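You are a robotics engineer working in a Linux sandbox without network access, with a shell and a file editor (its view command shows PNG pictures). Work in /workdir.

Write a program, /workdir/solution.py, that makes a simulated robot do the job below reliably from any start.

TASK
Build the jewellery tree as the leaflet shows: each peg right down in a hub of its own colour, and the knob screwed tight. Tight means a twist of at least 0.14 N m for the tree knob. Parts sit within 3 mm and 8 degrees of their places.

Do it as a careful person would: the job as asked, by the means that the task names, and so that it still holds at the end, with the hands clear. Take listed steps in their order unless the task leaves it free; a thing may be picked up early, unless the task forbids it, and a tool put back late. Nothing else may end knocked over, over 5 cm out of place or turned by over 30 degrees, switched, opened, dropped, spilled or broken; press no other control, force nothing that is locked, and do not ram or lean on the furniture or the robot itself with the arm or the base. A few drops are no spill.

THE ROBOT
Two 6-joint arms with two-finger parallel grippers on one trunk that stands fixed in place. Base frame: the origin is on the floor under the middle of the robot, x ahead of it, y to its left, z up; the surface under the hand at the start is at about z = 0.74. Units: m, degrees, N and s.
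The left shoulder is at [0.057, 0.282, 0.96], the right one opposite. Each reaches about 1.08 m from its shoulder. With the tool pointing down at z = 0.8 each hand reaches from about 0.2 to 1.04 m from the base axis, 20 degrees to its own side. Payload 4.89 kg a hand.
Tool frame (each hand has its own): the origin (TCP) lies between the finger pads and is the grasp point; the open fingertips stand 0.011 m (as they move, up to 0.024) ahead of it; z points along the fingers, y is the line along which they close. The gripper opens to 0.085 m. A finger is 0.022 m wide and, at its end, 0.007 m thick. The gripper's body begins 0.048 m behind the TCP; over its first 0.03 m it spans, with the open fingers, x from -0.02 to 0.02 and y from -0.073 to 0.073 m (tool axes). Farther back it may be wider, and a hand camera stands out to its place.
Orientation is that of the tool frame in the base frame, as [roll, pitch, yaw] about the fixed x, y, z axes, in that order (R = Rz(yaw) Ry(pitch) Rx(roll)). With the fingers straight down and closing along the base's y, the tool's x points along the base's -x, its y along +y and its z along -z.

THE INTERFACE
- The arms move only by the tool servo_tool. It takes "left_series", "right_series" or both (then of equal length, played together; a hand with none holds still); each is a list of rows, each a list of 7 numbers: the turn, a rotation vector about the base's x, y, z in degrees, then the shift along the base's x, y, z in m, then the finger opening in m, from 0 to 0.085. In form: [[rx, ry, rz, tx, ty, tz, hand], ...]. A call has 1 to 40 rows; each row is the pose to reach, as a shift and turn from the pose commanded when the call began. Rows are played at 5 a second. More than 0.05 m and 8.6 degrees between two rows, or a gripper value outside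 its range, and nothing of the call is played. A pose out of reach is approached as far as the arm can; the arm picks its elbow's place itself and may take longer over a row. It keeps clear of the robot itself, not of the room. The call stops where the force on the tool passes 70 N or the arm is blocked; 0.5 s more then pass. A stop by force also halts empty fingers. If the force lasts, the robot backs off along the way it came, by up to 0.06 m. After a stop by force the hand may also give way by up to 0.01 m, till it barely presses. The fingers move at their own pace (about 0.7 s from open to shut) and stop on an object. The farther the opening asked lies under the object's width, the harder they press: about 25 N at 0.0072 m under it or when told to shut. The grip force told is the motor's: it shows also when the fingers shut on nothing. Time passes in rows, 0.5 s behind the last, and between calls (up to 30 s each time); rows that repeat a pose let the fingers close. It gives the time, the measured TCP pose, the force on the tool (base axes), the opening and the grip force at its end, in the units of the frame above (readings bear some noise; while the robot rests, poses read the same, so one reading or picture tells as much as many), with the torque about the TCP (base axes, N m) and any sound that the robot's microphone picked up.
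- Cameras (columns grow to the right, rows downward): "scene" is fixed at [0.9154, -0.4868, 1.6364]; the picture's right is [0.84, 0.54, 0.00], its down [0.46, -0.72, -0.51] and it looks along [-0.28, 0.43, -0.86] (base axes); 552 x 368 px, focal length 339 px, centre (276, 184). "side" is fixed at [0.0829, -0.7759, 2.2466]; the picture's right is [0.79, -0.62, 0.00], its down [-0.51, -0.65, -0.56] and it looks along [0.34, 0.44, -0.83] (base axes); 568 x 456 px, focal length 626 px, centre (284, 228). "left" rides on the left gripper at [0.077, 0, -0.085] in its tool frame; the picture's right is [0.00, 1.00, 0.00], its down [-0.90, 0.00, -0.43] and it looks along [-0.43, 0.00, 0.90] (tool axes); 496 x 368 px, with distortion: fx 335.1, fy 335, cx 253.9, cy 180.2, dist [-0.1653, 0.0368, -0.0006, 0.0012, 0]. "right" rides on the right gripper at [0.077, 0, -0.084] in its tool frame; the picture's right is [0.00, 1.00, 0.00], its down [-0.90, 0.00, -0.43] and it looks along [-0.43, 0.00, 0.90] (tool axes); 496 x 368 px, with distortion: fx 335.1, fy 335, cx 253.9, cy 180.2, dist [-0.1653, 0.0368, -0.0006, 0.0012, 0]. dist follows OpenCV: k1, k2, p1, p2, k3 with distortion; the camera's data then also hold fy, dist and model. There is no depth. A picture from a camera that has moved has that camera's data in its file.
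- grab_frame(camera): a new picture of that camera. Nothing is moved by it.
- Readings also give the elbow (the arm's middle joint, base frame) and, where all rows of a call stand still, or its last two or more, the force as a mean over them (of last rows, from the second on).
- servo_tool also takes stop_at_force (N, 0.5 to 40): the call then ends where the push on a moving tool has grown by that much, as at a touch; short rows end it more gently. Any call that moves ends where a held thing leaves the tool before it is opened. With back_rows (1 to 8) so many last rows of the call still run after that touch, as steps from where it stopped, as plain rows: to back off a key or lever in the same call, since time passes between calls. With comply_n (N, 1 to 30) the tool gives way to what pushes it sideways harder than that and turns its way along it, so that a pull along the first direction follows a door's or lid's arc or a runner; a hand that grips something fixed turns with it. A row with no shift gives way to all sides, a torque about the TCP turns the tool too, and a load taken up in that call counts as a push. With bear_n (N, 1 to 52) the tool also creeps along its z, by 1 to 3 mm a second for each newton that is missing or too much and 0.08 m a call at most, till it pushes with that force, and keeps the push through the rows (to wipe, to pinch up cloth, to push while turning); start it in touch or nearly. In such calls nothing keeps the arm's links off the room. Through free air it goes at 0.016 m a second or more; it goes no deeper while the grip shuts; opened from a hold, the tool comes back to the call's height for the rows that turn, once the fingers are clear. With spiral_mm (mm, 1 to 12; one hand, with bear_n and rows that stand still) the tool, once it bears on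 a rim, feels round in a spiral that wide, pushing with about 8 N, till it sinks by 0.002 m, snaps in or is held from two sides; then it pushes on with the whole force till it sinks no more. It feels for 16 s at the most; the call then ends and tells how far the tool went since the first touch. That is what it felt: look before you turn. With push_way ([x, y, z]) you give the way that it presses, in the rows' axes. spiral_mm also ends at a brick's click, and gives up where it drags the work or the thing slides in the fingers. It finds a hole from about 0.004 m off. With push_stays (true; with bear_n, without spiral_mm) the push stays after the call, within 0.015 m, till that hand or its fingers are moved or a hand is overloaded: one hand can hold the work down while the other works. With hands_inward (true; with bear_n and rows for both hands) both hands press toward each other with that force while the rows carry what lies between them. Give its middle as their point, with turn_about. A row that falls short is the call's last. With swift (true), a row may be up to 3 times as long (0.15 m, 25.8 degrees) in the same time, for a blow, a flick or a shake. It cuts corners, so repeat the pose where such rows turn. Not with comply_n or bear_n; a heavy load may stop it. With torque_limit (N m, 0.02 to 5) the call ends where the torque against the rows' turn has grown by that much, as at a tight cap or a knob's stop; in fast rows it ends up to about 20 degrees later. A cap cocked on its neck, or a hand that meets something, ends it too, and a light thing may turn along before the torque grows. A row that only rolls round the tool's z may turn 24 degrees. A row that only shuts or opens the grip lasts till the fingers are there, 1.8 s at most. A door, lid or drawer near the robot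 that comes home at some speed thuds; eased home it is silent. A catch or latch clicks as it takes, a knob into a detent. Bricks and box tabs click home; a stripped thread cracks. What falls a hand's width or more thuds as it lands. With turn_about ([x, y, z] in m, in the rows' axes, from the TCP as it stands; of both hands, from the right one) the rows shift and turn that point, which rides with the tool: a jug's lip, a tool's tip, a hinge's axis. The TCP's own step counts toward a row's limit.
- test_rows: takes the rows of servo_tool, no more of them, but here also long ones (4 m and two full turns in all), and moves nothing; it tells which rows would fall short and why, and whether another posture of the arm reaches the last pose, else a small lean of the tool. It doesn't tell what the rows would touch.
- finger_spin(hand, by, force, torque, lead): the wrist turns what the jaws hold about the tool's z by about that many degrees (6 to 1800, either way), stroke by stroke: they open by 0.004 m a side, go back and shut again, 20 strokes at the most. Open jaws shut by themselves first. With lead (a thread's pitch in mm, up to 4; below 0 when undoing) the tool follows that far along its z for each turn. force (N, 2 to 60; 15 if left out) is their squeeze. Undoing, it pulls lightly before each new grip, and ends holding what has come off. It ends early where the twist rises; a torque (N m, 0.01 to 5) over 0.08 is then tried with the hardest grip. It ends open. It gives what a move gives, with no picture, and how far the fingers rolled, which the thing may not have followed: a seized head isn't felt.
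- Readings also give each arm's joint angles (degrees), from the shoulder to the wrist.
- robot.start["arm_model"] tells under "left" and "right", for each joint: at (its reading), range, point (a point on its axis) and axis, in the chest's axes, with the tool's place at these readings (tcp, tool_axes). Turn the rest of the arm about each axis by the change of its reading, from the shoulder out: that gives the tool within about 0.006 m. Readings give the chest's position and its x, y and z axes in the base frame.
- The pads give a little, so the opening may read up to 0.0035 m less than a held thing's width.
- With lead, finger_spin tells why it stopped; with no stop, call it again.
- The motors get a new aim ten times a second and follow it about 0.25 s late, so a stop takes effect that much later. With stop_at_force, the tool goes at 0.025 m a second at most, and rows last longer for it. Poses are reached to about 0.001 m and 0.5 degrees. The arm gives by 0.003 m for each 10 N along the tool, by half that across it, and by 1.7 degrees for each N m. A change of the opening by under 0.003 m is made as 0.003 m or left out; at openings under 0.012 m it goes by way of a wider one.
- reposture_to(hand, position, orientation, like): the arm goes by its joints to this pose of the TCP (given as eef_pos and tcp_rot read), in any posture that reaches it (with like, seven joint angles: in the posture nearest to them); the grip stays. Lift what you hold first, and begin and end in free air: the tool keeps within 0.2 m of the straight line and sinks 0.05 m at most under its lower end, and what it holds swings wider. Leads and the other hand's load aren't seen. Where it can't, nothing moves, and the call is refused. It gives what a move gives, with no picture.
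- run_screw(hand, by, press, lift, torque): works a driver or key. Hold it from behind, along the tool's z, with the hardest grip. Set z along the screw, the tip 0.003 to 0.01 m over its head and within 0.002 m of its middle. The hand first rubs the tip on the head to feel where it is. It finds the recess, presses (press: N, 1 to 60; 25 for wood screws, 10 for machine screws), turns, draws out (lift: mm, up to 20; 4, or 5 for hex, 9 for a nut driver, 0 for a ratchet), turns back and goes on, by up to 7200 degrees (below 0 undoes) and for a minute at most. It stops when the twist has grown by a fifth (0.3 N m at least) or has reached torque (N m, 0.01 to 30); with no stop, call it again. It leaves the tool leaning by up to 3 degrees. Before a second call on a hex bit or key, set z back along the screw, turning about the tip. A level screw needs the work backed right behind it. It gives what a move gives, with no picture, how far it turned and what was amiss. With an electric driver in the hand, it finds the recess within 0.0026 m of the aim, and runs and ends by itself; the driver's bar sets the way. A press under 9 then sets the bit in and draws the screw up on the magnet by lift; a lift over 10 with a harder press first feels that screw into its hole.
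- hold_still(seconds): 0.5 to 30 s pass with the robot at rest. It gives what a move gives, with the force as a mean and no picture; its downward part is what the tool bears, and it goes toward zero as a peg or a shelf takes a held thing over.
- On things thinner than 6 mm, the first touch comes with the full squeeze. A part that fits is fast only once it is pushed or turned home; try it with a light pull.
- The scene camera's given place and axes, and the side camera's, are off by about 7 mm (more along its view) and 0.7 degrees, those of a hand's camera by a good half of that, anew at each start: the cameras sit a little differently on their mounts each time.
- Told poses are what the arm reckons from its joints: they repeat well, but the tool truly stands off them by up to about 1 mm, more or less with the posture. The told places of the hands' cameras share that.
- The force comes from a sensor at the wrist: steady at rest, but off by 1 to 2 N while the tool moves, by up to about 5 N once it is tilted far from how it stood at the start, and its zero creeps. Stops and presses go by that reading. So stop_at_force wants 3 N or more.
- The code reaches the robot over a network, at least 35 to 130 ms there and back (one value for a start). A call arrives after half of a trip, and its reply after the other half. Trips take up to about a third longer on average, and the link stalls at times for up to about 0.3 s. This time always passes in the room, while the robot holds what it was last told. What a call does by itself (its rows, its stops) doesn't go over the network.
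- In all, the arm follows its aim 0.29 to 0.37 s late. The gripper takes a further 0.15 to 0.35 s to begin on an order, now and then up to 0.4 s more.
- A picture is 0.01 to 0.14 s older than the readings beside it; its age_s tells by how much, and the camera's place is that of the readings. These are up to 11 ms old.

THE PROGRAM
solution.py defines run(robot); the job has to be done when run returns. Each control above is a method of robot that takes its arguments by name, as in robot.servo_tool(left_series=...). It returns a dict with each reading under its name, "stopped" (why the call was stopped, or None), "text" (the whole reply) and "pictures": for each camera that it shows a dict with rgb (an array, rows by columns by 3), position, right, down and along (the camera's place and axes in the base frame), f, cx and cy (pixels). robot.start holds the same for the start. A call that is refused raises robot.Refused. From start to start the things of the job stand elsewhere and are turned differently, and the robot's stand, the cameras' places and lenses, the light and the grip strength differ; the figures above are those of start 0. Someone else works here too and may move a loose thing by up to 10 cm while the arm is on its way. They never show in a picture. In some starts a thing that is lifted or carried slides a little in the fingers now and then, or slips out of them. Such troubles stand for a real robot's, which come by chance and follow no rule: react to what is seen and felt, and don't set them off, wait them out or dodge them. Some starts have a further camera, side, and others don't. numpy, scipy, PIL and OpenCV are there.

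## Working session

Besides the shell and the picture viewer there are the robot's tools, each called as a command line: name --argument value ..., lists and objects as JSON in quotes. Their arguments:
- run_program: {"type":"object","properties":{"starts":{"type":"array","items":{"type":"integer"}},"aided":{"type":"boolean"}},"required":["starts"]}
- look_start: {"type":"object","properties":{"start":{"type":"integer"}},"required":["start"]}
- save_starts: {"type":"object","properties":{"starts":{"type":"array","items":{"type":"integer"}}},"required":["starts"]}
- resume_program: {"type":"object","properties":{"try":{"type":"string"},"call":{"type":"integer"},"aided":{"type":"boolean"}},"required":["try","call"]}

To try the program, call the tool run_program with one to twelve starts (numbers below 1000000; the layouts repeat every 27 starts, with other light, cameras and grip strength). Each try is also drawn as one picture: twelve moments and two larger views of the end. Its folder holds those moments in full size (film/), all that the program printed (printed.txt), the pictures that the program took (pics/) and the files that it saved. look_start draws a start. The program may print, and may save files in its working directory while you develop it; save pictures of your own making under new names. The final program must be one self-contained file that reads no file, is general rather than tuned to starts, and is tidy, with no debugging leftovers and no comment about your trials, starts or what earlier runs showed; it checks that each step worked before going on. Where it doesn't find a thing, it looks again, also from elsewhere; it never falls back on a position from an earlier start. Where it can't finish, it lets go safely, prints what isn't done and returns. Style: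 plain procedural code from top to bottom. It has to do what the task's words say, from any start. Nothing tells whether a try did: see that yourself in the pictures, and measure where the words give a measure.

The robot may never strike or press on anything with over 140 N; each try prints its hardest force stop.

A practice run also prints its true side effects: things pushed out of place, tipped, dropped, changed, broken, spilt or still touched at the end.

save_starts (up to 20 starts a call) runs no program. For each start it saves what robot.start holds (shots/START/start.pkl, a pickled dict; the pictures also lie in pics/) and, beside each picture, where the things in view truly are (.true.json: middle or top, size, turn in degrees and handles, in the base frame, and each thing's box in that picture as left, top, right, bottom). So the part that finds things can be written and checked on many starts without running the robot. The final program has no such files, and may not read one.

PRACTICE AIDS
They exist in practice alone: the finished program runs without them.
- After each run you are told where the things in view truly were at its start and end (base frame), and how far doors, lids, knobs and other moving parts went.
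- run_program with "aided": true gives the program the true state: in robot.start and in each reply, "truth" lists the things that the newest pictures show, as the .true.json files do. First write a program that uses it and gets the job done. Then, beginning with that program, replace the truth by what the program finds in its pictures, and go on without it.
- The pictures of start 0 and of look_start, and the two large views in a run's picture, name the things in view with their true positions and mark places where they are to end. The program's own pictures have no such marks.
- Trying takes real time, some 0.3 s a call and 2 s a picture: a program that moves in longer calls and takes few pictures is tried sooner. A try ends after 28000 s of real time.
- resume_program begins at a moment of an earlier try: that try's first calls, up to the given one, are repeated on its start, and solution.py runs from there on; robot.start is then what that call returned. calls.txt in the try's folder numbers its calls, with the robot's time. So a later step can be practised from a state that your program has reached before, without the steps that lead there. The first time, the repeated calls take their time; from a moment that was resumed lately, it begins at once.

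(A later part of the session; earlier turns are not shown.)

```bash
cd /workdir && cat src/p3_arm.py src/p4_motion.py
```

```text
# ---------------------------------------------------------------- the arms and hands

HANDS = ('left', 'right')
SHOULDER = np.array([0.06, -0.42, 0.96])                # the right arm; the left one is its mirror image
UPPER_ARM, FOREARM, WRIST_OFFSET, WRIST_LINK, TOOL_LENGTH = 0.425, 0.392, 0.134, 0.1, 0.242
JOINT_LOW = np.array([-100, -40, 14, -50, 18, -171.0])
JOINT_HIGH = np.array([100, 100, 150, 255, 162, 171.0])
MIRROR = dict(left=np.array([1.0, -1.0, 1.0, 1.0]), right=np.ones(4))
OPEN = 0.085
PAD_HALF_WIDTH = 0.011


def fingertip(gap):
    """How far the fingertips stand ahead of the TCP at this opening."""
    return 0.024 - 0.013 * (gap / OPEN) ** 2.2


@functools.cache
def hand_shape(gap):
    """The solids of a hand in its tool frame."""
    g, tip = gap / 2, fingertip(gap)
    solids = [block((0, 0, -0.075), (0.015, 0.022, 0.027)), block((0, 0, -0.085), (0.015, 0.042, 0.015)),
              cone((0, 0, -0.1), (0, 0, -0.2), 0.0375), block((-0.042, 0, -0.101), (0.012, 0.017, 0.019)),
              block((0.081, 0, -0.099), (0.013, 0.013, 0.013), turn(Y, -25)),
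              cone((0.037, 0, -0.122), (0.07, 0, -0.107), 0.005)]
    for side in (-1, 1):
        solids += [block((0, side * (g + 0.0036), tip - 0.01875), (PAD_HALF_WIDTH, 0.0036, 0.01875)),
                   block((0, side * (g + 0.0098), tip - 0.023), (0.0075, 0.0037, 0.017))]
        inner, outer = (g + 0.008, tip - 0.042), (g + 0.0265, tip - 0.05)
        knuckle = (0.056 + 0.16 * g, -0.062 - 0.56 * g)
        for a, b, width in (((0.013, -0.077), inner, 0.018), (inner, outer, 0.0135),
                            (outer, knuckle, 0.012), (knuckle, (0.031, -0.083), 0.009)):
            a, b = np.array([0, side * a[0], a[1]]), np.array([0, side * b[0], b[1]])
            along = unit(b - a)
            solids.append(block((a + b) / 2, (width, 0.0065, norm(b - a) / 2 + 0.005), np.c_[X, np.cross(along, X), along]))
    return solids


@functools.cache
def hand_beads(gap):
    return beads(hand_shape(gap))


def mirrored(hand, T):
    return T * np.outer(MIRROR[hand], MIRROR[hand])


def dot(a, b):
    return (a * b).sum(-1)


def arm_axes(q1):
    zero = np.zeros_like(q1)
    return np.c_[np.cos(q1), np.sin(q1), zero], np.c_[-np.sin(q1), np.cos(q1), zero]


def in_plane(outward, angle):
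    return np.sin(angle)[:, None] * outward + np.cos(angle)[:, None] * Z


def joints_for(hand, poses):
    """Joint angles for a series of tool poses, with the elbow up; NaN where one is out of reach."""
    T = mirrored(hand, np.reshape(poses, (-1, 4, 4)))
    tool_x, tool_z = T[:, :3, 0], T[:, :3, 2]
    wrist = T[:, :3, 3] - TOOL_LENGTH * tool_z - SHOULDER
    with np.errstate(invalid='ignore'):
        q1 = np.arctan2(wrist[:, 1], wrist[:, 0]) - np.arcsin(WRIST_OFFSET / norm(wrist[:, :2], axis=1))
        outward, inward = arm_axes(q1)
        lean = (np.arctan2(dot(tool_z, outward), tool_z[:, 2]) % (2 * np.pi)) - np.pi / 2
        link = in_plane(outward, lean)
        r, z = dot(wrist - WRIST_LINK * link, outward), (wrist - WRIST_LINK * link)[:, 2]
        q3 = np.arccos((r * r + z * z - UPPER_ARM ** 2 - FOREARM ** 2) / (2 * UPPER_ARM * FOREARM))
        q2 = np.arctan2(r, z) - np.arctan2(FOREARM * np.sin(q3), UPPER_ARM + FOREARM * np.cos(q3))
        q6 = np.arctan2(dot(tool_x, np.cross(link, tool_z)), -dot(tool_x, link))
        q = np.degrees(np.c_[q1, q2, q3, q2 + q3 + np.pi / 2 - lean, np.arccos(dot(tool_z, inward)), q6])
    q[~((q > JOINT_LOW) & (q < JOINT_HIGH)).all(1)] = np.nan
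    return q


def arm_pose(hand, joints):
    """For a series of joint angles: the tool poses, the balls that fill the arm, and their radii."""
    q1, q2, q3, q4, q5, q6 = np.radians(np.reshape(joints, (-1, 6))).T
    outward, inward = arm_axes(q1)
    lean = q2 + q3 - q4 + np.pi / 2
    link = in_plane(outward, lean)
    elbow = SHOULDER + UPPER_ARM * in_plane(outward, q2)
    bend = elbow + FOREARM * in_plane(outward, q2 + q3)
    knee = bend + WRIST_OFFSET * inward
    wrist = knee + WRIST_LINK * link
    tool_z = np.sin(q5)[:, None] * in_plane(outward, lean + np.pi / 2) + np.cos(q5)[:, None] * inward
    tool_x = np.sin(q6)[:, None] * np.cross(link, tool_z) - np.cos(q6)[:, None] * link
    T = np.tile(np.eye(4), (len(q1), 1, 1))
    T[:, :3] = np.stack([tool_x, np.cross(tool_z, tool_x), tool_z, wrist + TOOL_LENGTH * tool_z], -1)
    limbs = ((elbow, bend, 12, 0.048), (SHOULDER + 0.138 * inward, elbow + 0.138 * inward, 8, 0.068),
             (elbow, elbow + 0.138 * inward, 3, 0.068), (bend - 0.015 * inward, knee, 6, 0.05),
             (knee - 0.025 * link, wrist, 5, 0.048), (wrist - 0.025 * tool_z, wrist + 0.05 * tool_z, 4, 0.046))
    centres = np.concatenate([np.linspace(a, b, n, axis=1) for a, b, n, _ in limbs], 1)
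    return mirrored(hand, T), centres * MIRROR[hand][:3], np.concatenate([[r] * n for _, _, n, r in limbs])


# ---------------------------------------------------------------- what is known, and moving

link = {}           # the robot's interface
arms = {}           # per hand: measured pose, joints, opening and force; its camera; what it holds
things = []         # each has a kind, a pose and a place: 'table', 'tree', or the hand that holds it
furniture = []      # solids that never move
ROOMY = 0.05        # clearances are not told apart beyond this
PARKED = dict(left=frame(pointing(0), (0.45, 0.5, 1.12)), right=frame(pointing(0), (0.45, -0.5, 1.12)))


class Trouble(Exception):
    """A step went wrong; it can be tried again after a new look."""


def take_readings(reply):
    for hand in HANDS:
        axes = Rotation.from_euler('xyz', reply[hand + '_tcp_rot'], degrees=True).as_matrix()
        arms[hand].update(pose=frame(axes, reply[hand + '_eef_pos']), gap=reply[hand + '_finger_gap'],
                          joints=np.delete(reply[hand + '_joint angles'], 2), squeeze=reply[hand + '_grasp_force'],
                          force=np.array(reply.get(hand + '_mean force', reply[hand + '_ft_force'])))
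        if arms[hand]['held']:
            arms[hand]['held']['pose'] = arms[hand]['pose'] @ arms[hand]['held']['in hand']


def clearance(hand, joints, gap, load=None, skip=(), parked=True):
    """For a series of joint angles: how far arm, hand and load stay from all else, with the other arm parked or not."""
    joints = np.reshape(joints, (-1, 6))
    room = np.full(len(joints), -1.0)
    reached = ~np.isnan(joints[:, 0])
    if not reached.any():
        return room
    T, limb, limb_radius = arm_pose(hand, joints[reached])
    tool = hand_beads(round(gap, 3))
    tool = np.c_[tool[:, :3], tool[:, 3] + 0.06 * (norm(tool[:, :3], axis=1) - 0.035).clip(0, 0.12)]
    if load:
        b = shape_beads(load['kind'])
        tool = np.r_[tool, np.c_[apply(load['in hand'], b[:, :3]), b[:, 3]]]
    P = np.concatenate([limb, tool[:, :3] @ T[:, :3, :3].transpose(0, 2, 1) + T[:, None, :3, 3]], 1)
    radius = np.r_[limb_radius + 0.007, tool[:, 3]]
    least = np.minimum(P[..., 2] - TABLE - radius, ROOMY).min(1)
    least = np.minimum(least, (0.72 - np.abs(P[..., 1]) - radius).min(1))
    least = np.minimum(least, P[:, len(limb_radius):, 0].min(1) - 0.2)

    other = 'left' if hand == 'right' else 'right'
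    other_tool, other_limb, other_radius = arm_pose(other, joints_for(other, PARKED[other]) if parked else arms[other]['joints'])
    coarse = radius > 0.016
    for centres, radii, mine in ((other_limb, other_radius + 0.03, coarse),
                                 (apply(other_tool[0], [[(0, 0, -0.05), (0, 0, -0.12)]]), np.full(2, 0.13), coarse),
                                 (limb[:, :12], limb_radius[:12], coarse & (np.arange(len(radius)) >= len(limb_radius)))):
        apart = norm(P[:, mine, None] - centres[:, None], axis=-1) - radius[mine, None] - radii
        least = np.minimum(least, apart.min((1, 2)))

    low, high = (P - radius[:, None]).min(1) - ROOMY, (P + radius[:, None]).max(1) + ROOMY
    obstacles = [(np.eye(4), [s], s['a'], np.abs(s['R']) @ s['half']) for s in furniture]
    obstacles += [(t['pose'], shape(t['kind']), middle(t), np.abs(t['pose'][:3, :3]) @ bounds(t['kind'])[1])
                  for t in things if t['place'] not in HANDS and not any(t is s for s in skip)]
    for pose, solids, centre, half in obstacles:
        rows = np.flatnonzero(((centre + half > low) & (centre - half < high)).all(1))
        if len(rows):
            i, j = np.nonzero((np.abs(P[rows] - centre) - half).max(2) < radius + least[rows, None].clip(0))
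            np.minimum.at(least, rows[i], distance(solids, apply(inverse(pose), P[rows[i], j])) - radius[j])
    room[reached] = least
    return room


def between(A, B, steps):
    """Poses along the straight way from A to B, without A."""
    swing = turn_of(B[:3, :3] @ A[:3, :3].T)
    return np.array([frame(turn(swing, f) @ A[:3, :3], A[:3, 3] + f * (B - A)[:3, 3])
                     for f in np.arange(1, steps + 1) / steps])


def play(hand, poses, opening=None, **limits):
    """Moves the hand through the poses. Tells whether one of the limits ended the move."""
    arm = arms[hand]
    arm['opening'] = arm['opening'] if opening is None else opening
    poses = list(poses)
    while poses:
        rows = []
        while poses and len(rows) < 40:
            swing = turn_of(poses[0][:3, :3] @ arm['pose'][:3, :3].T)
            if rows and norm(swing) > 160:
                break
            rows.append([float(v) for v in (*swing, *(poses.pop(0) - arm['pose'])[:3, 3], arm['opening'])])
        reply = link['robot'].servo_tool(**{hand + '_series': rows}, **limits)
        take_readings(reply)
        check_hold(hand, reply)
        if reply['stopped'] and not (limits and 'as was asked' in reply['stopped']):
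            raise Trouble(f'the {hand} arm stopped: {reply["stopped"]}')
        if reply['stopped']:
            return True
    return False


def check_hold(hand, reply):
    held = arms[hand]['held']
    if held and ('left the tool' in (reply['stopped'] or '') or arms[hand]['gap'] < 0.003):
        arms[hand]['held'] = None
        things[:] = [t for t in things if t is not held]
        raise Trouble(f'the {held["kind"]} slipped out of the {hand} hand')


def glide(hand, goal, step=0.01, rest=0, **limits):
    """A straight move."""
    start = arms[hand]['pose']
    steps = max(norm((goal - start)[:3, 3]) / step, norm(turn_of(goal[:3, :3] @ start[:3, :3].T)) / min(400 * step, 7), 1)
    return play(hand, [*between(start, goal, math.ceil(steps))] + [goal] * rest, **limits)


def settle_at(hand, goal, within):
    """A short straight move, corrected until the measured pose is the goal."""
    for _ in range(3):
        if norm((goal - arms[hand]['pose'])[:3, 3]) > within:
            glide(hand, goal, step=0.008, rest=1)


def set_fingers(hand, opening):
    play(hand, [arms[hand]['pose']] * 2, opening)


def find_path(hand, goal):
    """The quickest clear way to a pose through a handful of stepping poses, as rows to play."""
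    arm = arms[hand]
    gap = arm['gap'] if arm['held'] else arm['opening']
    rod = next((t['pose'][:3, 3] for t in things if t['kind'] == 'foot'), np.zeros(3))
    stones = [goal, PARKED[hand]]
    for end in (arm['pose'], goal):
        away = unit((apply(end, (0, 0, -0.04)) - rod) * (1, 1, 0))
        ways = [up * Z + out * away for up in (0, 0.04, 0.1, 0.18, 0.28) for out in (0, 0.06, 0.15) if up or out]
        ways += [-back * end[:3, 2] for back in (0.03, 0.08)]
        stones += [shifted(end, way) for way in ways]
        for pull in (0, 0.12, 0.25):
            spot = end[:3, 3] + pull * unit(PARKED[hand][:3, 3] - end[:3, 3])
            stones += [frame(pointing(bearing(np.cross(end[:3, 1], Z))), (*spot[:2], z)) for z in (0.95, 1.13)]
    nodes = np.r_[[arm['joints']], joints_for(hand, stones)]
    room = clearance(hand, nodes, gap, arm['held'], parked=False)
    if room[1] < 0:
        return None
    nodes = nodes[(room > 0.012) | (np.arange(len(nodes)) < 2)]
    sweep = np.abs(nodes[:, None] - nodes[None]) @ np.radians([0.8, 0.7, 0.5, 0.3, 0.25, 0.1])
    cost, legs = sweep + 0.08, {}
    for _ in range(250):
        length, before = dijkstra(cost, indices=0, return_predecessors=True)
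        if np.isinf(length[1]):
            return None
        route = [1]
        while route[0] != 0:
            route.insert(0, before[route[0]])
        for a, b in itertools.pairwise(route):
            if (a, b) not in legs:
                joints = np.linspace(nodes[a], nodes[b], 2 + int(sweep[a, b] / 0.015))
                free, T = clearance(hand, joints, gap, arm['held'], parked=False), arm_pose(hand, joints)[0]
                near_ends = [r - 0.002 + 0.2 * norm((T - end)[:, :3, 3], axis=1) for r, end in zip(room, (arm['pose'], goal))]
                if (free < np.minimum(np.minimum(*near_ends), 0.015)).any():
                    cost[a, b] = 0
                    break
                legs[a, b] = paced(hand, joints, T, free)
        else:
            return [T for leg in itertools.pairwise(route) for T in legs[leg]]
    return None


def paced(hand, joints, T, free):
    """Spaces the rows of a leg: slow where there is little room, and with a halt at its end."""
    step = np.clip(0.9 * np.minimum(free[1:], free[:-1]), 0.01, 0.04)
    swing = norm(turn_of(T[1:, :3, :3] @ T[:-1, :3, :3].transpose(0, 2, 1)), axis=1)
    time = np.r_[0, np.cumsum(np.maximum(norm(np.diff(T[:, :3, 3], axis=0), axis=1) / step, swing / np.minimum(300 * step, 7.5)))]
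    ticks = np.r_[np.linspace(0, time[-1], math.ceil(time[-1]) + 1)[1:], time[-1]]
    return arm_pose(hand, np.stack([np.interp(ticks, time, q) for q in joints.T], 1))[0]


def travel(hand, goal):
    """A planned move. The other arm is parked first."""
    for mover, pose in [(h, PARKED[h]) for h in HANDS if h != hand] + [(hand, goal)]:
        if mover == hand or norm((arms[mover]['pose'] - pose)[:3, 3]) > 0.02:
            rows = find_path(mover, pose)
            if rows is None:
                raise Trouble(f'no clear way for the {mover} arm')
            play(mover, rows)
    link['busy'] = hand
```

```bash
cd /workdir && cat src/p5_pictures.py src/p6_finding.py
```

```text
# ---------------------------------------------------------------- pictures

PAINT = dict(dish=('yellow', 0.4, 3), spacer=('yellow', 0.24, 3), knob=('yellow', 0.17, 0.6), foot=('light', 0, 9),
             teal=('teal', 0.25, 3), pink=('pink', 0.2, 3), yellow=('yellow', 0.45, 3))     # plane, least and most
ON_TABLE = np.diag([0.02, 0.02, 0.0002, 0.2, 0.2, 20])      # how far a fit may shift and turn a thing
ANYWHERE = np.diag([0.02, 0.02, 0.01, 12, 12, 20])
MOUNT_SLACK = np.array([0.005] * 3 + [0.5] * 3)
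VIEW_SLACK = np.array([0.0004] * 3 + [0.04] * 3)


def make_view(hand, picture):
    """A hand camera's picture, with its lens, its told place and a plane for each colour of the kit."""
    arm = arms[hand]
    axes = Rotation.from_matrix(np.array([picture['right'], picture['down'], picture['along']]).T).as_matrix()
    rgb = cv2.GaussianBlur(np.asarray(picture['rgb'], np.float32), (0, 0), 0.6)
    logs = np.log(cv2.GaussianBlur(rgb, (0, 0), 0.6) + 8)
    tint = logs[..., [0, 2]] - logs[..., 1:2]
    red, blue = np.moveaxis(tint - np.median(tint[norm(tint, axis=2) < 0.2], 0), 2, 0)
    planes = dict(teal=(-red).clip(0), pink=(red + blue.clip(None, 0)).clip(0), yellow=(red.clip(None, 0) - blue).clip(0),
                  light=logs.min(2))
    lens = np.array([[picture['f'], 0, picture['cx']], [0, picture.get('fy', picture['f']), picture['cy']], [0, 0, 1]])
    return dict(hand=hand, rgb=rgb, planes=planes, lens=lens, dist=np.array(picture.get('dist', np.zeros(5)), float),
                told=frame(axes, picture['position']), tool=arm['pose'], gap=round(arm['gap'], 3), error=np.zeros(6))


def take_view(hand):
    return make_view(hand, link['robot'].grab_frame(camera=hand)['pictures'][hand])


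def camera_of(view):
    return view['told'] @ nudge(arms[view['hand']]['mount error'] + view['error'])


def pixels(view, C):
    """Where points given in the camera's frame show in the picture."""
    x, y = (np.clip(C[..., k] / np.maximum(C[..., 2], 1e-3), -1.5, 1.5) for k in (0, 1))
    k1, k2, p1, p2, k3 = view['dist']
    r2 = x * x + y * y
    gain = 1 + r2 * (k1 + r2 * (k2 + r2 * k3))
    bent = np.stack([x * gain + 2 * p1 * x * y + p2 * (r2 + 2 * x * x), y * gain + p1 * (r2 + 2 * y * y) + 2 * p2 * x * y], -1)
    return bent * np.diag(view['lens'])[:2] + view['lens'][:2, 2]


def project(view, P):
    return pixels(view, apply(inverse(camera_of(view)), P))


def rays(view, uv):
    xy = cv2.undistortPointsIter(np.reshape(uv, (-1, 1, 2)).astype(float), view['lens'], view['dist'], None, None, (3, 20, 1e-6))
    return unit(np.c_[xy.reshape(-1, 2), np.ones(len(xy))])


def in_picture(view, uv, rim=4):
    return ((uv > rim) & (uv < np.array(view['rgb'].shape[1::-1]) - 1 - rim)).all(-1)


def sample(image, uv):
    if image.ndim == 3:
        return np.stack([sample(image[..., k], uv) for k in range(image.shape[2])], -1)
    return map_coordinates(image, uv.reshape(-1, 2)[:, ::-1].T, order=1, mode='nearest').reshape(uv.shape[:-1])


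def hidden(view, P, skip=None):
    """Which points lie behind the hand, the furniture or a known thing other than skip."""
    eye = camera_of(view)[:3, 3]
    dirs, far = unit(P - eye), norm(P - eye, axis=1)
    behind = np.zeros(len(P), bool)
    screens = [(view['tool'], hand_shape(view['gap'])[6:], -0.001), (np.eye(4), furniture, 0)]
    for t in things:
        o = middle(t) - eye
        if t is not skip and ((o @ o - (dirs @ o) ** 2) < norm(bounds(t['kind'])[1]) ** 2).any():
            screens.append((t['pose'], shape(t['kind']), 0))
    for pose, solids, shrink in screens:
        behind |= ray_depth(solids, apply(inverse(pose), eye), dirs @ pose[:3, :3], shrink) < far - 0.001
    return behind


def outline(view, thing):
    """The edges of a thing that this view should show: points, pixels, outward normals, and which bound it."""
    solids, camera = shape(thing['kind']), camera_of(view)
    T = inverse(camera) @ thing['pose']
    eye = inverse(T)[:3, 3]
    P, tangent = contours(solids, eye)
    uv = pixels(view, apply(T, P))
    shown = in_picture(view, uv) & (ray_depth(solids, eye, unit(P - eye), 0.0001) > norm(P - eye, axis=1) - 0.001)
    if not shown.any():
        return None
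    C, uv = apply(T, P[shown]), uv[shown]
    normal = unit(pixels(view, apply(T, (P + 1e-4 * tangent)[shown])) - uv)[:, ::-1] * (1, -1)
    beside = rays(view, np.r_[uv + 2 * normal, uv - 2 * normal])
    ahead, back = np.isfinite(ray_depth(solids, eye, beside @ T[:3, :3])).reshape(2, -1)
    normal[ahead & ~back] *= -1
    free = ~hidden(view, apply(camera, beside * np.tile(norm(C, axis=1), 2)[:, None]), thing).reshape(2, -1).any(0)
    return dict(C=C[free], uv=uv[free], normal=normal[free], outer=(ahead != back)[free]) if free.any() else None


def find_edges(view, line, reach):
    """For each point of an outline: how many pixels off the nearest strong edge lies, and its strength."""
    steps = np.arange(-reach - 1, reach + 1.01, 0.25)
    along = line['normal'][:, ::-1] * (1, -1)
    across = line['uv'][:, None] + steps[:, None] * line['normal'][:, None]
    profile = sample(view['rgb'], np.array([across + k * along[:, None] for k in (-0.7, 0.7)])).mean(0)
    rise = profile[:, 6:] - profile[:, :-6]
    grey = rise.mean(2)
    power = np.sqrt(grey ** 2 + 2 * ((rise - grey[..., None]) ** 2).sum(2))
    before, here, after, steps = power[:, :-2], power[:, 1:-1], power[:, 2:], steps[4:-4]
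    peaks = here * (here >= before) * (here > after)
    i, k = np.arange(len(here)), np.argmax(peaks * np.exp(-0.5 * (steps / reach) ** 2), 1)
    fine = (before - after)[i, k] / np.minimum((before - 2 * here + after)[i, k], -1e-6)
    return steps[k] + 0.125 * fine.clip(-1, 1), peaks[i, k]


def fit(views, subjects, slack, reaches=(6, 4, 2.5, 2), calibrate=False):
    """Moves the subjects, and with calibrate the cameras, until their outlines lie on the views' edges."""
    starts = [(t['pose'], middle(t)) for t in subjects]
    first, count = slack.shape[1] * len(subjects), 6 * (len(HANDS) + len(views)) * calibrate
    z = np.zeros(first + count)
    if calibrate:
        z[first:] = np.r_[np.ravel([arms[h]['mount error'] / MOUNT_SLACK for h in HANDS]),
                          np.ravel([v['error'] / VIEW_SLACK for v in views])]
    for reach in reaches:
        slopes, offsets, weights = [np.zeros((0, len(z)))], [[]], [[]]
        for (i, view), (j, thing) in itertools.product(enumerate(views), enumerate(subjects)):
            line = outline(view, thing)
            if line is None:
                continue
            offset, strength = find_edges(view, line, reach)
            C, camera = line['C'], camera_of(view)
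            G = np.stack([dot(pixels(view, C + 1e-5 * e) - line['uv'], line['normal']) for e in (X, Y, Z)], 1) / 1e-5
            W, J = G @ camera[:3, :3].T, np.zeros((len(C), len(z)))
            J[:, j * slack.shape[1]:(j + 1) * slack.shape[1]] = np.c_[W, np.radians(np.cross(apply(camera, C) - middle(thing), W))] @ slack
            if calibrate:
                for k, size in ((HANDS.index(view['hand']), MOUNT_SLACK), (len(HANDS) + i, VIEW_SLACK)):
                    J[:, first + 6 * k:first + 6 * k + 6] = -np.c_[G, np.radians(np.cross(C, G))] * size
            slopes.append(J)
            offsets.append(offset)
            weights.append((strength / 14).clip(0, 1) ** 2)
        J, offset, weight = np.concatenate(slopes), np.concatenate(offsets), np.concatenate(weights)
        step = np.zeros_like(z)
        for scale in np.geomspace(reach, 0.25 * reach, 5):
            Jw = J.T * (weight / (1 + ((offset - J @ step) / scale) ** 2) ** 2 / (0.5 * reach) ** 2)
            step = np.linalg.solve(Jw @ J + np.eye(len(z)), Jw @ offset - z)
        z += step
        for thing, (pose, pivot), own in zip(subjects, starts, z[:first].reshape(len(subjects), -1)):
            thing['pose'] = shifted(nudge(slack @ own) @ shifted(pose, -pivot), pivot)
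        if calibrate:
            for hand, own in zip(HANDS, z[first:].reshape(-1, 6)):
                arms[hand]['mount error'] = own * MOUNT_SLACK
            for view, own in zip(views, z[first:].reshape(-1, 6)[len(HANDS):]):
                view['error'] = own * VIEW_SLACK


def agreement(views, thing):
    """How well the views bear out a thing's silhouette and its inner edges, and how many points they show."""
    plane, least, most = PAINT[thing['kind'].split()[0]]
    outer, inner = [], []
    for view in views:
        line = outline(view, thing)
        if line is None or not line['outer'].any():
            continue
        zoom = max(1, 0.2 / line['C'][:, 2].mean())
        offset, strength = find_edges(view, line, 1.75 * zoom)
        on_edge = (strength > 5) / (1 + (offset / (1.2 * zoom)) ** 4)
        inside, outside = (sample(view['planes'][plane], line['uv'] + k * zoom * line['normal']) for k in (-2.2, 2.2))
        level = np.percentile(inside[line['outer']], 60)
        if thing['kind'] in ('dish', 'spacer'):
            inside = np.maximum(inside, level)          # brass glints white in places
        painted = (inside - outside > 0.15 * level) * (least < level < most) if plane != 'light' else 1
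        outer += list((on_edge * painted)[line['outer']])
        inner += list(on_edge[~line['outer']])
    return sum(outer) / max(len(outer), 1), sum(inner) / (len(inner) + 10), len(outer)


def fit_well(views, thing, slack, enough=0.85):
    """Fits one thing from several beginnings and keeps the best. Gives its score."""
    start, pivot, best = thing['pose'], middle(thing), (-1, 0, None)
    beginnings = [(np.zeros(slack.shape[1]), reaches) for reaches in ((4, 2.5, 2), (8, 5, 3, 2), (14, 9, 6, 4, 2.5, 2))]
    beginnings += [(z, (12, 8, 5, 3, 2, 2)) for z in np.random.default_rng(0).normal(0, 1.5, (24, slack.shape[1]))]
    for k, (z, reaches) in enumerate(beginnings):
        if k >= 3 and best[1] > enough:
            break
        thing['pose'] = shifted(nudge(slack @ z) @ shifted(start, -pivot), pivot)
        fit(views, [thing], slack, reaches)
        fit(views, [thing], 0.5 * slack, (2, 2))
        score, inner, points = agreement(views, thing)
        best = max(best, (score + 0.5 * inner - 3 / (points + 1), score, thing['pose']), key=lambda b: b[0])
    thing['pose'] = best[2]
    return best[1]
# ---------------------------------------------------------------- finding things

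CELL = 0.002
GRID = np.stack(np.meshgrid(np.arange(0.3, 1.2, CELL), np.arange(-0.7, 0.7, CELL), indexing='ij'), -1)
KIT = {'foot': 1, 'dish': 1, **{c + ' hub': 1 for c in TIERS}, 'knob': 1, **{c + ' peg': 4 for c in TIERS}, 'spacer': 3}


def top_map(view, plane, height):
    """A colour plane as it would lie on the grid at this height, and which cells the picture covers."""
    uv = project(view, np.dstack([GRID, np.full(GRID.shape[:2], height)])).astype(np.float32)
    return cv2.remap(view['planes'][plane], uv, None, cv2.INTER_LINEAR, borderMode=cv2.BORDER_REPLICATE), in_picture(view, uv)


def bright_shape(views, height, outlines):
    """Which of these flat outlines (points, inward normals) has the most light inside its edge, and where."""
    slopes, cover = np.zeros((2, *GRID.shape[:2]), np.float32), 1
    for view in views:
        light, covered = top_map(view, 'light', height)
        slope = np.array(np.gradient(cv2.GaussianBlur(light, (0, 0), 1.2)))
        slopes += covered * slope / (norm(slope, axis=0) + 0.025)
        cover = cover + covered
    best = (-1, 0, None)
    for k, (P, inward) in enumerate(outlines):
        half = int(np.abs(P).max() / CELL) + 2
        kernels = np.zeros((2, 2 * half + 1, 2 * half + 1), np.float32)
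        kernels[(slice(None), *(half + np.round(P / CELL).astype(int)).T)] = inward.T / len(P)
        match = sum(cv2.filter2D(np.float32(s / np.maximum(cover - 1, 1)), -1, kernel, borderType=cv2.BORDER_CONSTANT)
                    for s, kernel in zip(slopes, kernels))
        best = max(best, (match.max(), k, tuple(GRID.reshape(-1, 2)[match.argmax()])))
    return best


def foot_guess(view):
    P = circle(np.zeros(3), Z, FOOT_RADIUS, 120)[0][:, :2]
    match, _, spot = bright_shape([view], TABLE + HEIGHT['foot'], [(P, -unit(P))])
    return [dict(kind='foot', pose=frame(p=(*spot, TABLE)), place='table')] if match > 0.25 else []


@functools.cache
def rests(kind):
    """The ways a thing can lie on the table, each with the middle of its thickest place over the origin."""
    sort = family(kind)
    turns = dict(dish=[np.eye(3), turn(Y, 180)], spacer=[np.eye(3), turn(Y, 90)], knob=[np.eye(3), turn(Y, 90)], peg=[turn(Y, 90), turn(Y, 88.3)],
                 hub=[np.eye(3), turn(Y, 180), turn(Y, 90) @ turn(Z, 45 - SOCKET_BEARING.get(kind.split()[0], 0))])[sort]
    b = shape_beads(kind)
    thickest = b[b[:, 3].argmax(), :3] if sort == 'peg' else bounds(kind)[0]
    poses = [frame(R, (*-(R @ thickest)[:2], TABLE - (b[:, :3] @ R[2] - b[:, 3]).min())) for R in turns]
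    if sort == 'peg':
        poses[0][2, 3] = TABLE + RACK_HEIGHT
    return [(T, apply(T, thickest)[2]) for T in poses]


@functools.cache
def core_and_halo(kind, rest):
    """Points just inside and just outside a resting thing."""
    T, height = rests(kind)[rest]
    P = np.stack(np.meshgrid(np.arange(-0.12, 0.06, 0.0025), np.arange(-0.06, 0.06, 0.0025), [height]), -1).reshape(-1, 3)
    d = distance(shape(kind), apply(inverse(T), P))
    return [Q[::1 + len(Q) // 70] for Q in (P[(d < -0.001) & (d > -0.007)], P[(d > 0.002) & (d < 0.005)])]


def guesses(view, kind):
    """Rough poses at which blobs of the right colour and size might be this kind of thing."""
    if kind == 'foot':
        return foot_guess(view)
    plane, least, _ = PAINT[kind.split()[0]]
    radius = dict(dish=0.046, hub=0.024, knob=0.014, spacer=0.012, peg=0.008)[family(kind)] / CELL
    image, covered = top_map(view, plane, TABLE + 0.015)
    image = np.minimum(image, 2.2 * least)
    blobs = cv2.GaussianBlur(image, (0, 0), 0.55 * radius) - cv2.GaussianBlur(image, (0, 0), 1.3 * radius)
    spots = GRID[(blobs == cv2.dilate(blobs, np.ones((5, 5)))) & (blobs > 0.22 * least) & covered]
    spots = np.c_[spots, np.full(len(spots), TABLE + 0.015)]
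    eye, found = camera_of(view)[:3, 3], []
    for spot, (k, (T, height)) in itertools.product(spots[~hidden(view, spots)], enumerate(rests(kind))):
        spot = (eye + (spot - eye) * (height - eye[2]) / (spot[2] - eye[2])) * (1, 1, 0)
        spun = family(kind) == 'hub' or abs(T[2, 2]) < 0.5
        swings = Rotation.from_euler('z', np.arange(0, 360 if spun else 1, 3)[:, None], degrees=True).as_matrix()
        inside, outside = (np.minimum(sample(view['planes'][plane], project(view, spot + P @ swings.transpose(0, 2, 1))), 2.2 * least).mean(1)
                           for P in core_and_halo(kind, k))
        best = np.argmax(inside - outside)
        if inside[best] > 0.8 * least and outside[best] < 0.8 * inside[best]:
            found.append(dict(kind=kind, pose=frame(swings[best], spot) @ T, place='table', score=(inside - outside)[best]))
    return sorted(found, key=lambda t: -t['score'])[:5 * KIT[kind] + 2]


def leaflet_guess(views):
    """The leaflet's lower edge is the one bright straight edge of its length on the table."""
    along = np.arange(-0.3, 0.3, 2 * CELL)
    sign = np.where(np.abs(along) < LEAFLET_WIDTH / 2, 1.4, -1.4)[:, None]
    yaws = np.arange(-25, 25.1, 1.0)
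    match, k, spot = bright_shape(views, TABLE, [(np.outer(along, heading(a + 90)[:2]), sign * heading(a)[:2]) for a in yaws])
    return dict(kind='leaflet', pose=frame(turn(Z, yaws[k]), (*spot, TABLE)), place='table', score=match)


def missing(kind):
    return KIT[kind] - sum(t['kind'] == kind for t in things)


def rate(views, thing):
    """Notes on a thing how well it fits the views; the rank settles rivalries for one blob."""
    thing['score'], inner, points = agreement(views, thing)
    on_rack = abs(thing['pose'][2, 3] - TABLE - RACK_HEIGHT) < 0.002
    thing['rank'] = thing['score'] + (0.04 * on_rack if family(thing['kind']) == 'peg' else 0.3 * inner) - 3 / (points + 1)
    return thing['score'] if points > 25 else 0.0


def sightings(views, kind):
    """Candidates for a kind of thing, each fitted to the one view that suggested it, the best first."""
    found = []
    for view in views:
        for thing in guesses(view, kind):
            fit([view], [thing], ON_TABLE, (5, 3))
            if rate([view], thing) > 0.45:
                found.append({**thing, 'view': view})
    return sorted(found, key=lambda t: -t['rank'])


def taken(thing):
    """Whether a known thing fills the place of a candidate, or one of its kind explains its blob."""
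    P = shape_beads(thing['kind'])
    P, radius, eye = apply(thing['pose'], P[P[:, 3] > 0, :3]), P[P[:, 3] > 0, 3], camera_of(thing['view'])[:3, 3]
    for known in things:
        back, solids = inverse(known['pose']), shape(known['kind'])
        if (distance(solids, apply(back, P)) < radius - 0.0035).mean() > 0.15:
            return True
        if known['kind'] == thing['kind'] and np.isfinite(ray_depth(solids, apply(back, eye), unit(P - eye) @ back[:3, :3].T)).mean() > 0.5:
            return True
    return False


def find(views, kind):
    """Adds the things of a kind that the views show and that are not yet known."""
    rivals = []
    for thing in sightings(views, kind):
        if not any(norm(middle(thing) - middle(t)) < 0.004 and thing['pose'][:3, 2] @ t['pose'][:3, 2] > 0.99 for t in rivals):
            rivals.append(thing)
    for thing in rivals:
        fit(views, [thing], ON_TABLE, (4, 2.5, 2))
    for thing in sorted([t for t in rivals if rate(views, t) > 0.55], key=lambda t: -t['rank']):
        if missing(kind) and not taken(thing):
            things.append(thing)


def add_rack(colour):
    """A rack lies under its four pegs."""
    pegs = [t for t in things if t['kind'] == colour + ' peg']
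    if len(pegs) == 4:
        centre, along = np.mean([middle(t) for t in pegs], 0), np.sum([t['pose'][:3, 2] for t in pegs], 0)
        things.append(dict(kind=colour + ' rack', pose=frame(turn(Z, bearing(along)), (*centre[:2], TABLE)), place='table'))


def calibrate(views):
    """Works out how the hand cameras really sit, from the upright things of which there is only one."""
    for kind in [k for k, count in KIT.items() if count == 1]:
        best = [[t for t in sightings([view], kind) if t['pose'][2, 2] > 0.9][:1] for view in views]
        seen = [t for ts in best for t in ts]
        if seen:
            spots = np.array([t['pose'][:3, 3] for t in seen])
            near = norm(spots[:, None] - spots, axis=2) < 0.03
            k = np.argmax((near + 0.01 * np.eye(len(seen))) @ [t['score'] - 0.45 for t in seen])
            things.append({**seen[k], 'pose': frame(seen[k]['pose'][:3, :3], spots[near[k]].mean(0))})
    fit(views, things, ON_TABLE, (14, 10, 7, 5, 3), calibrate=True)
    things.clear()
```

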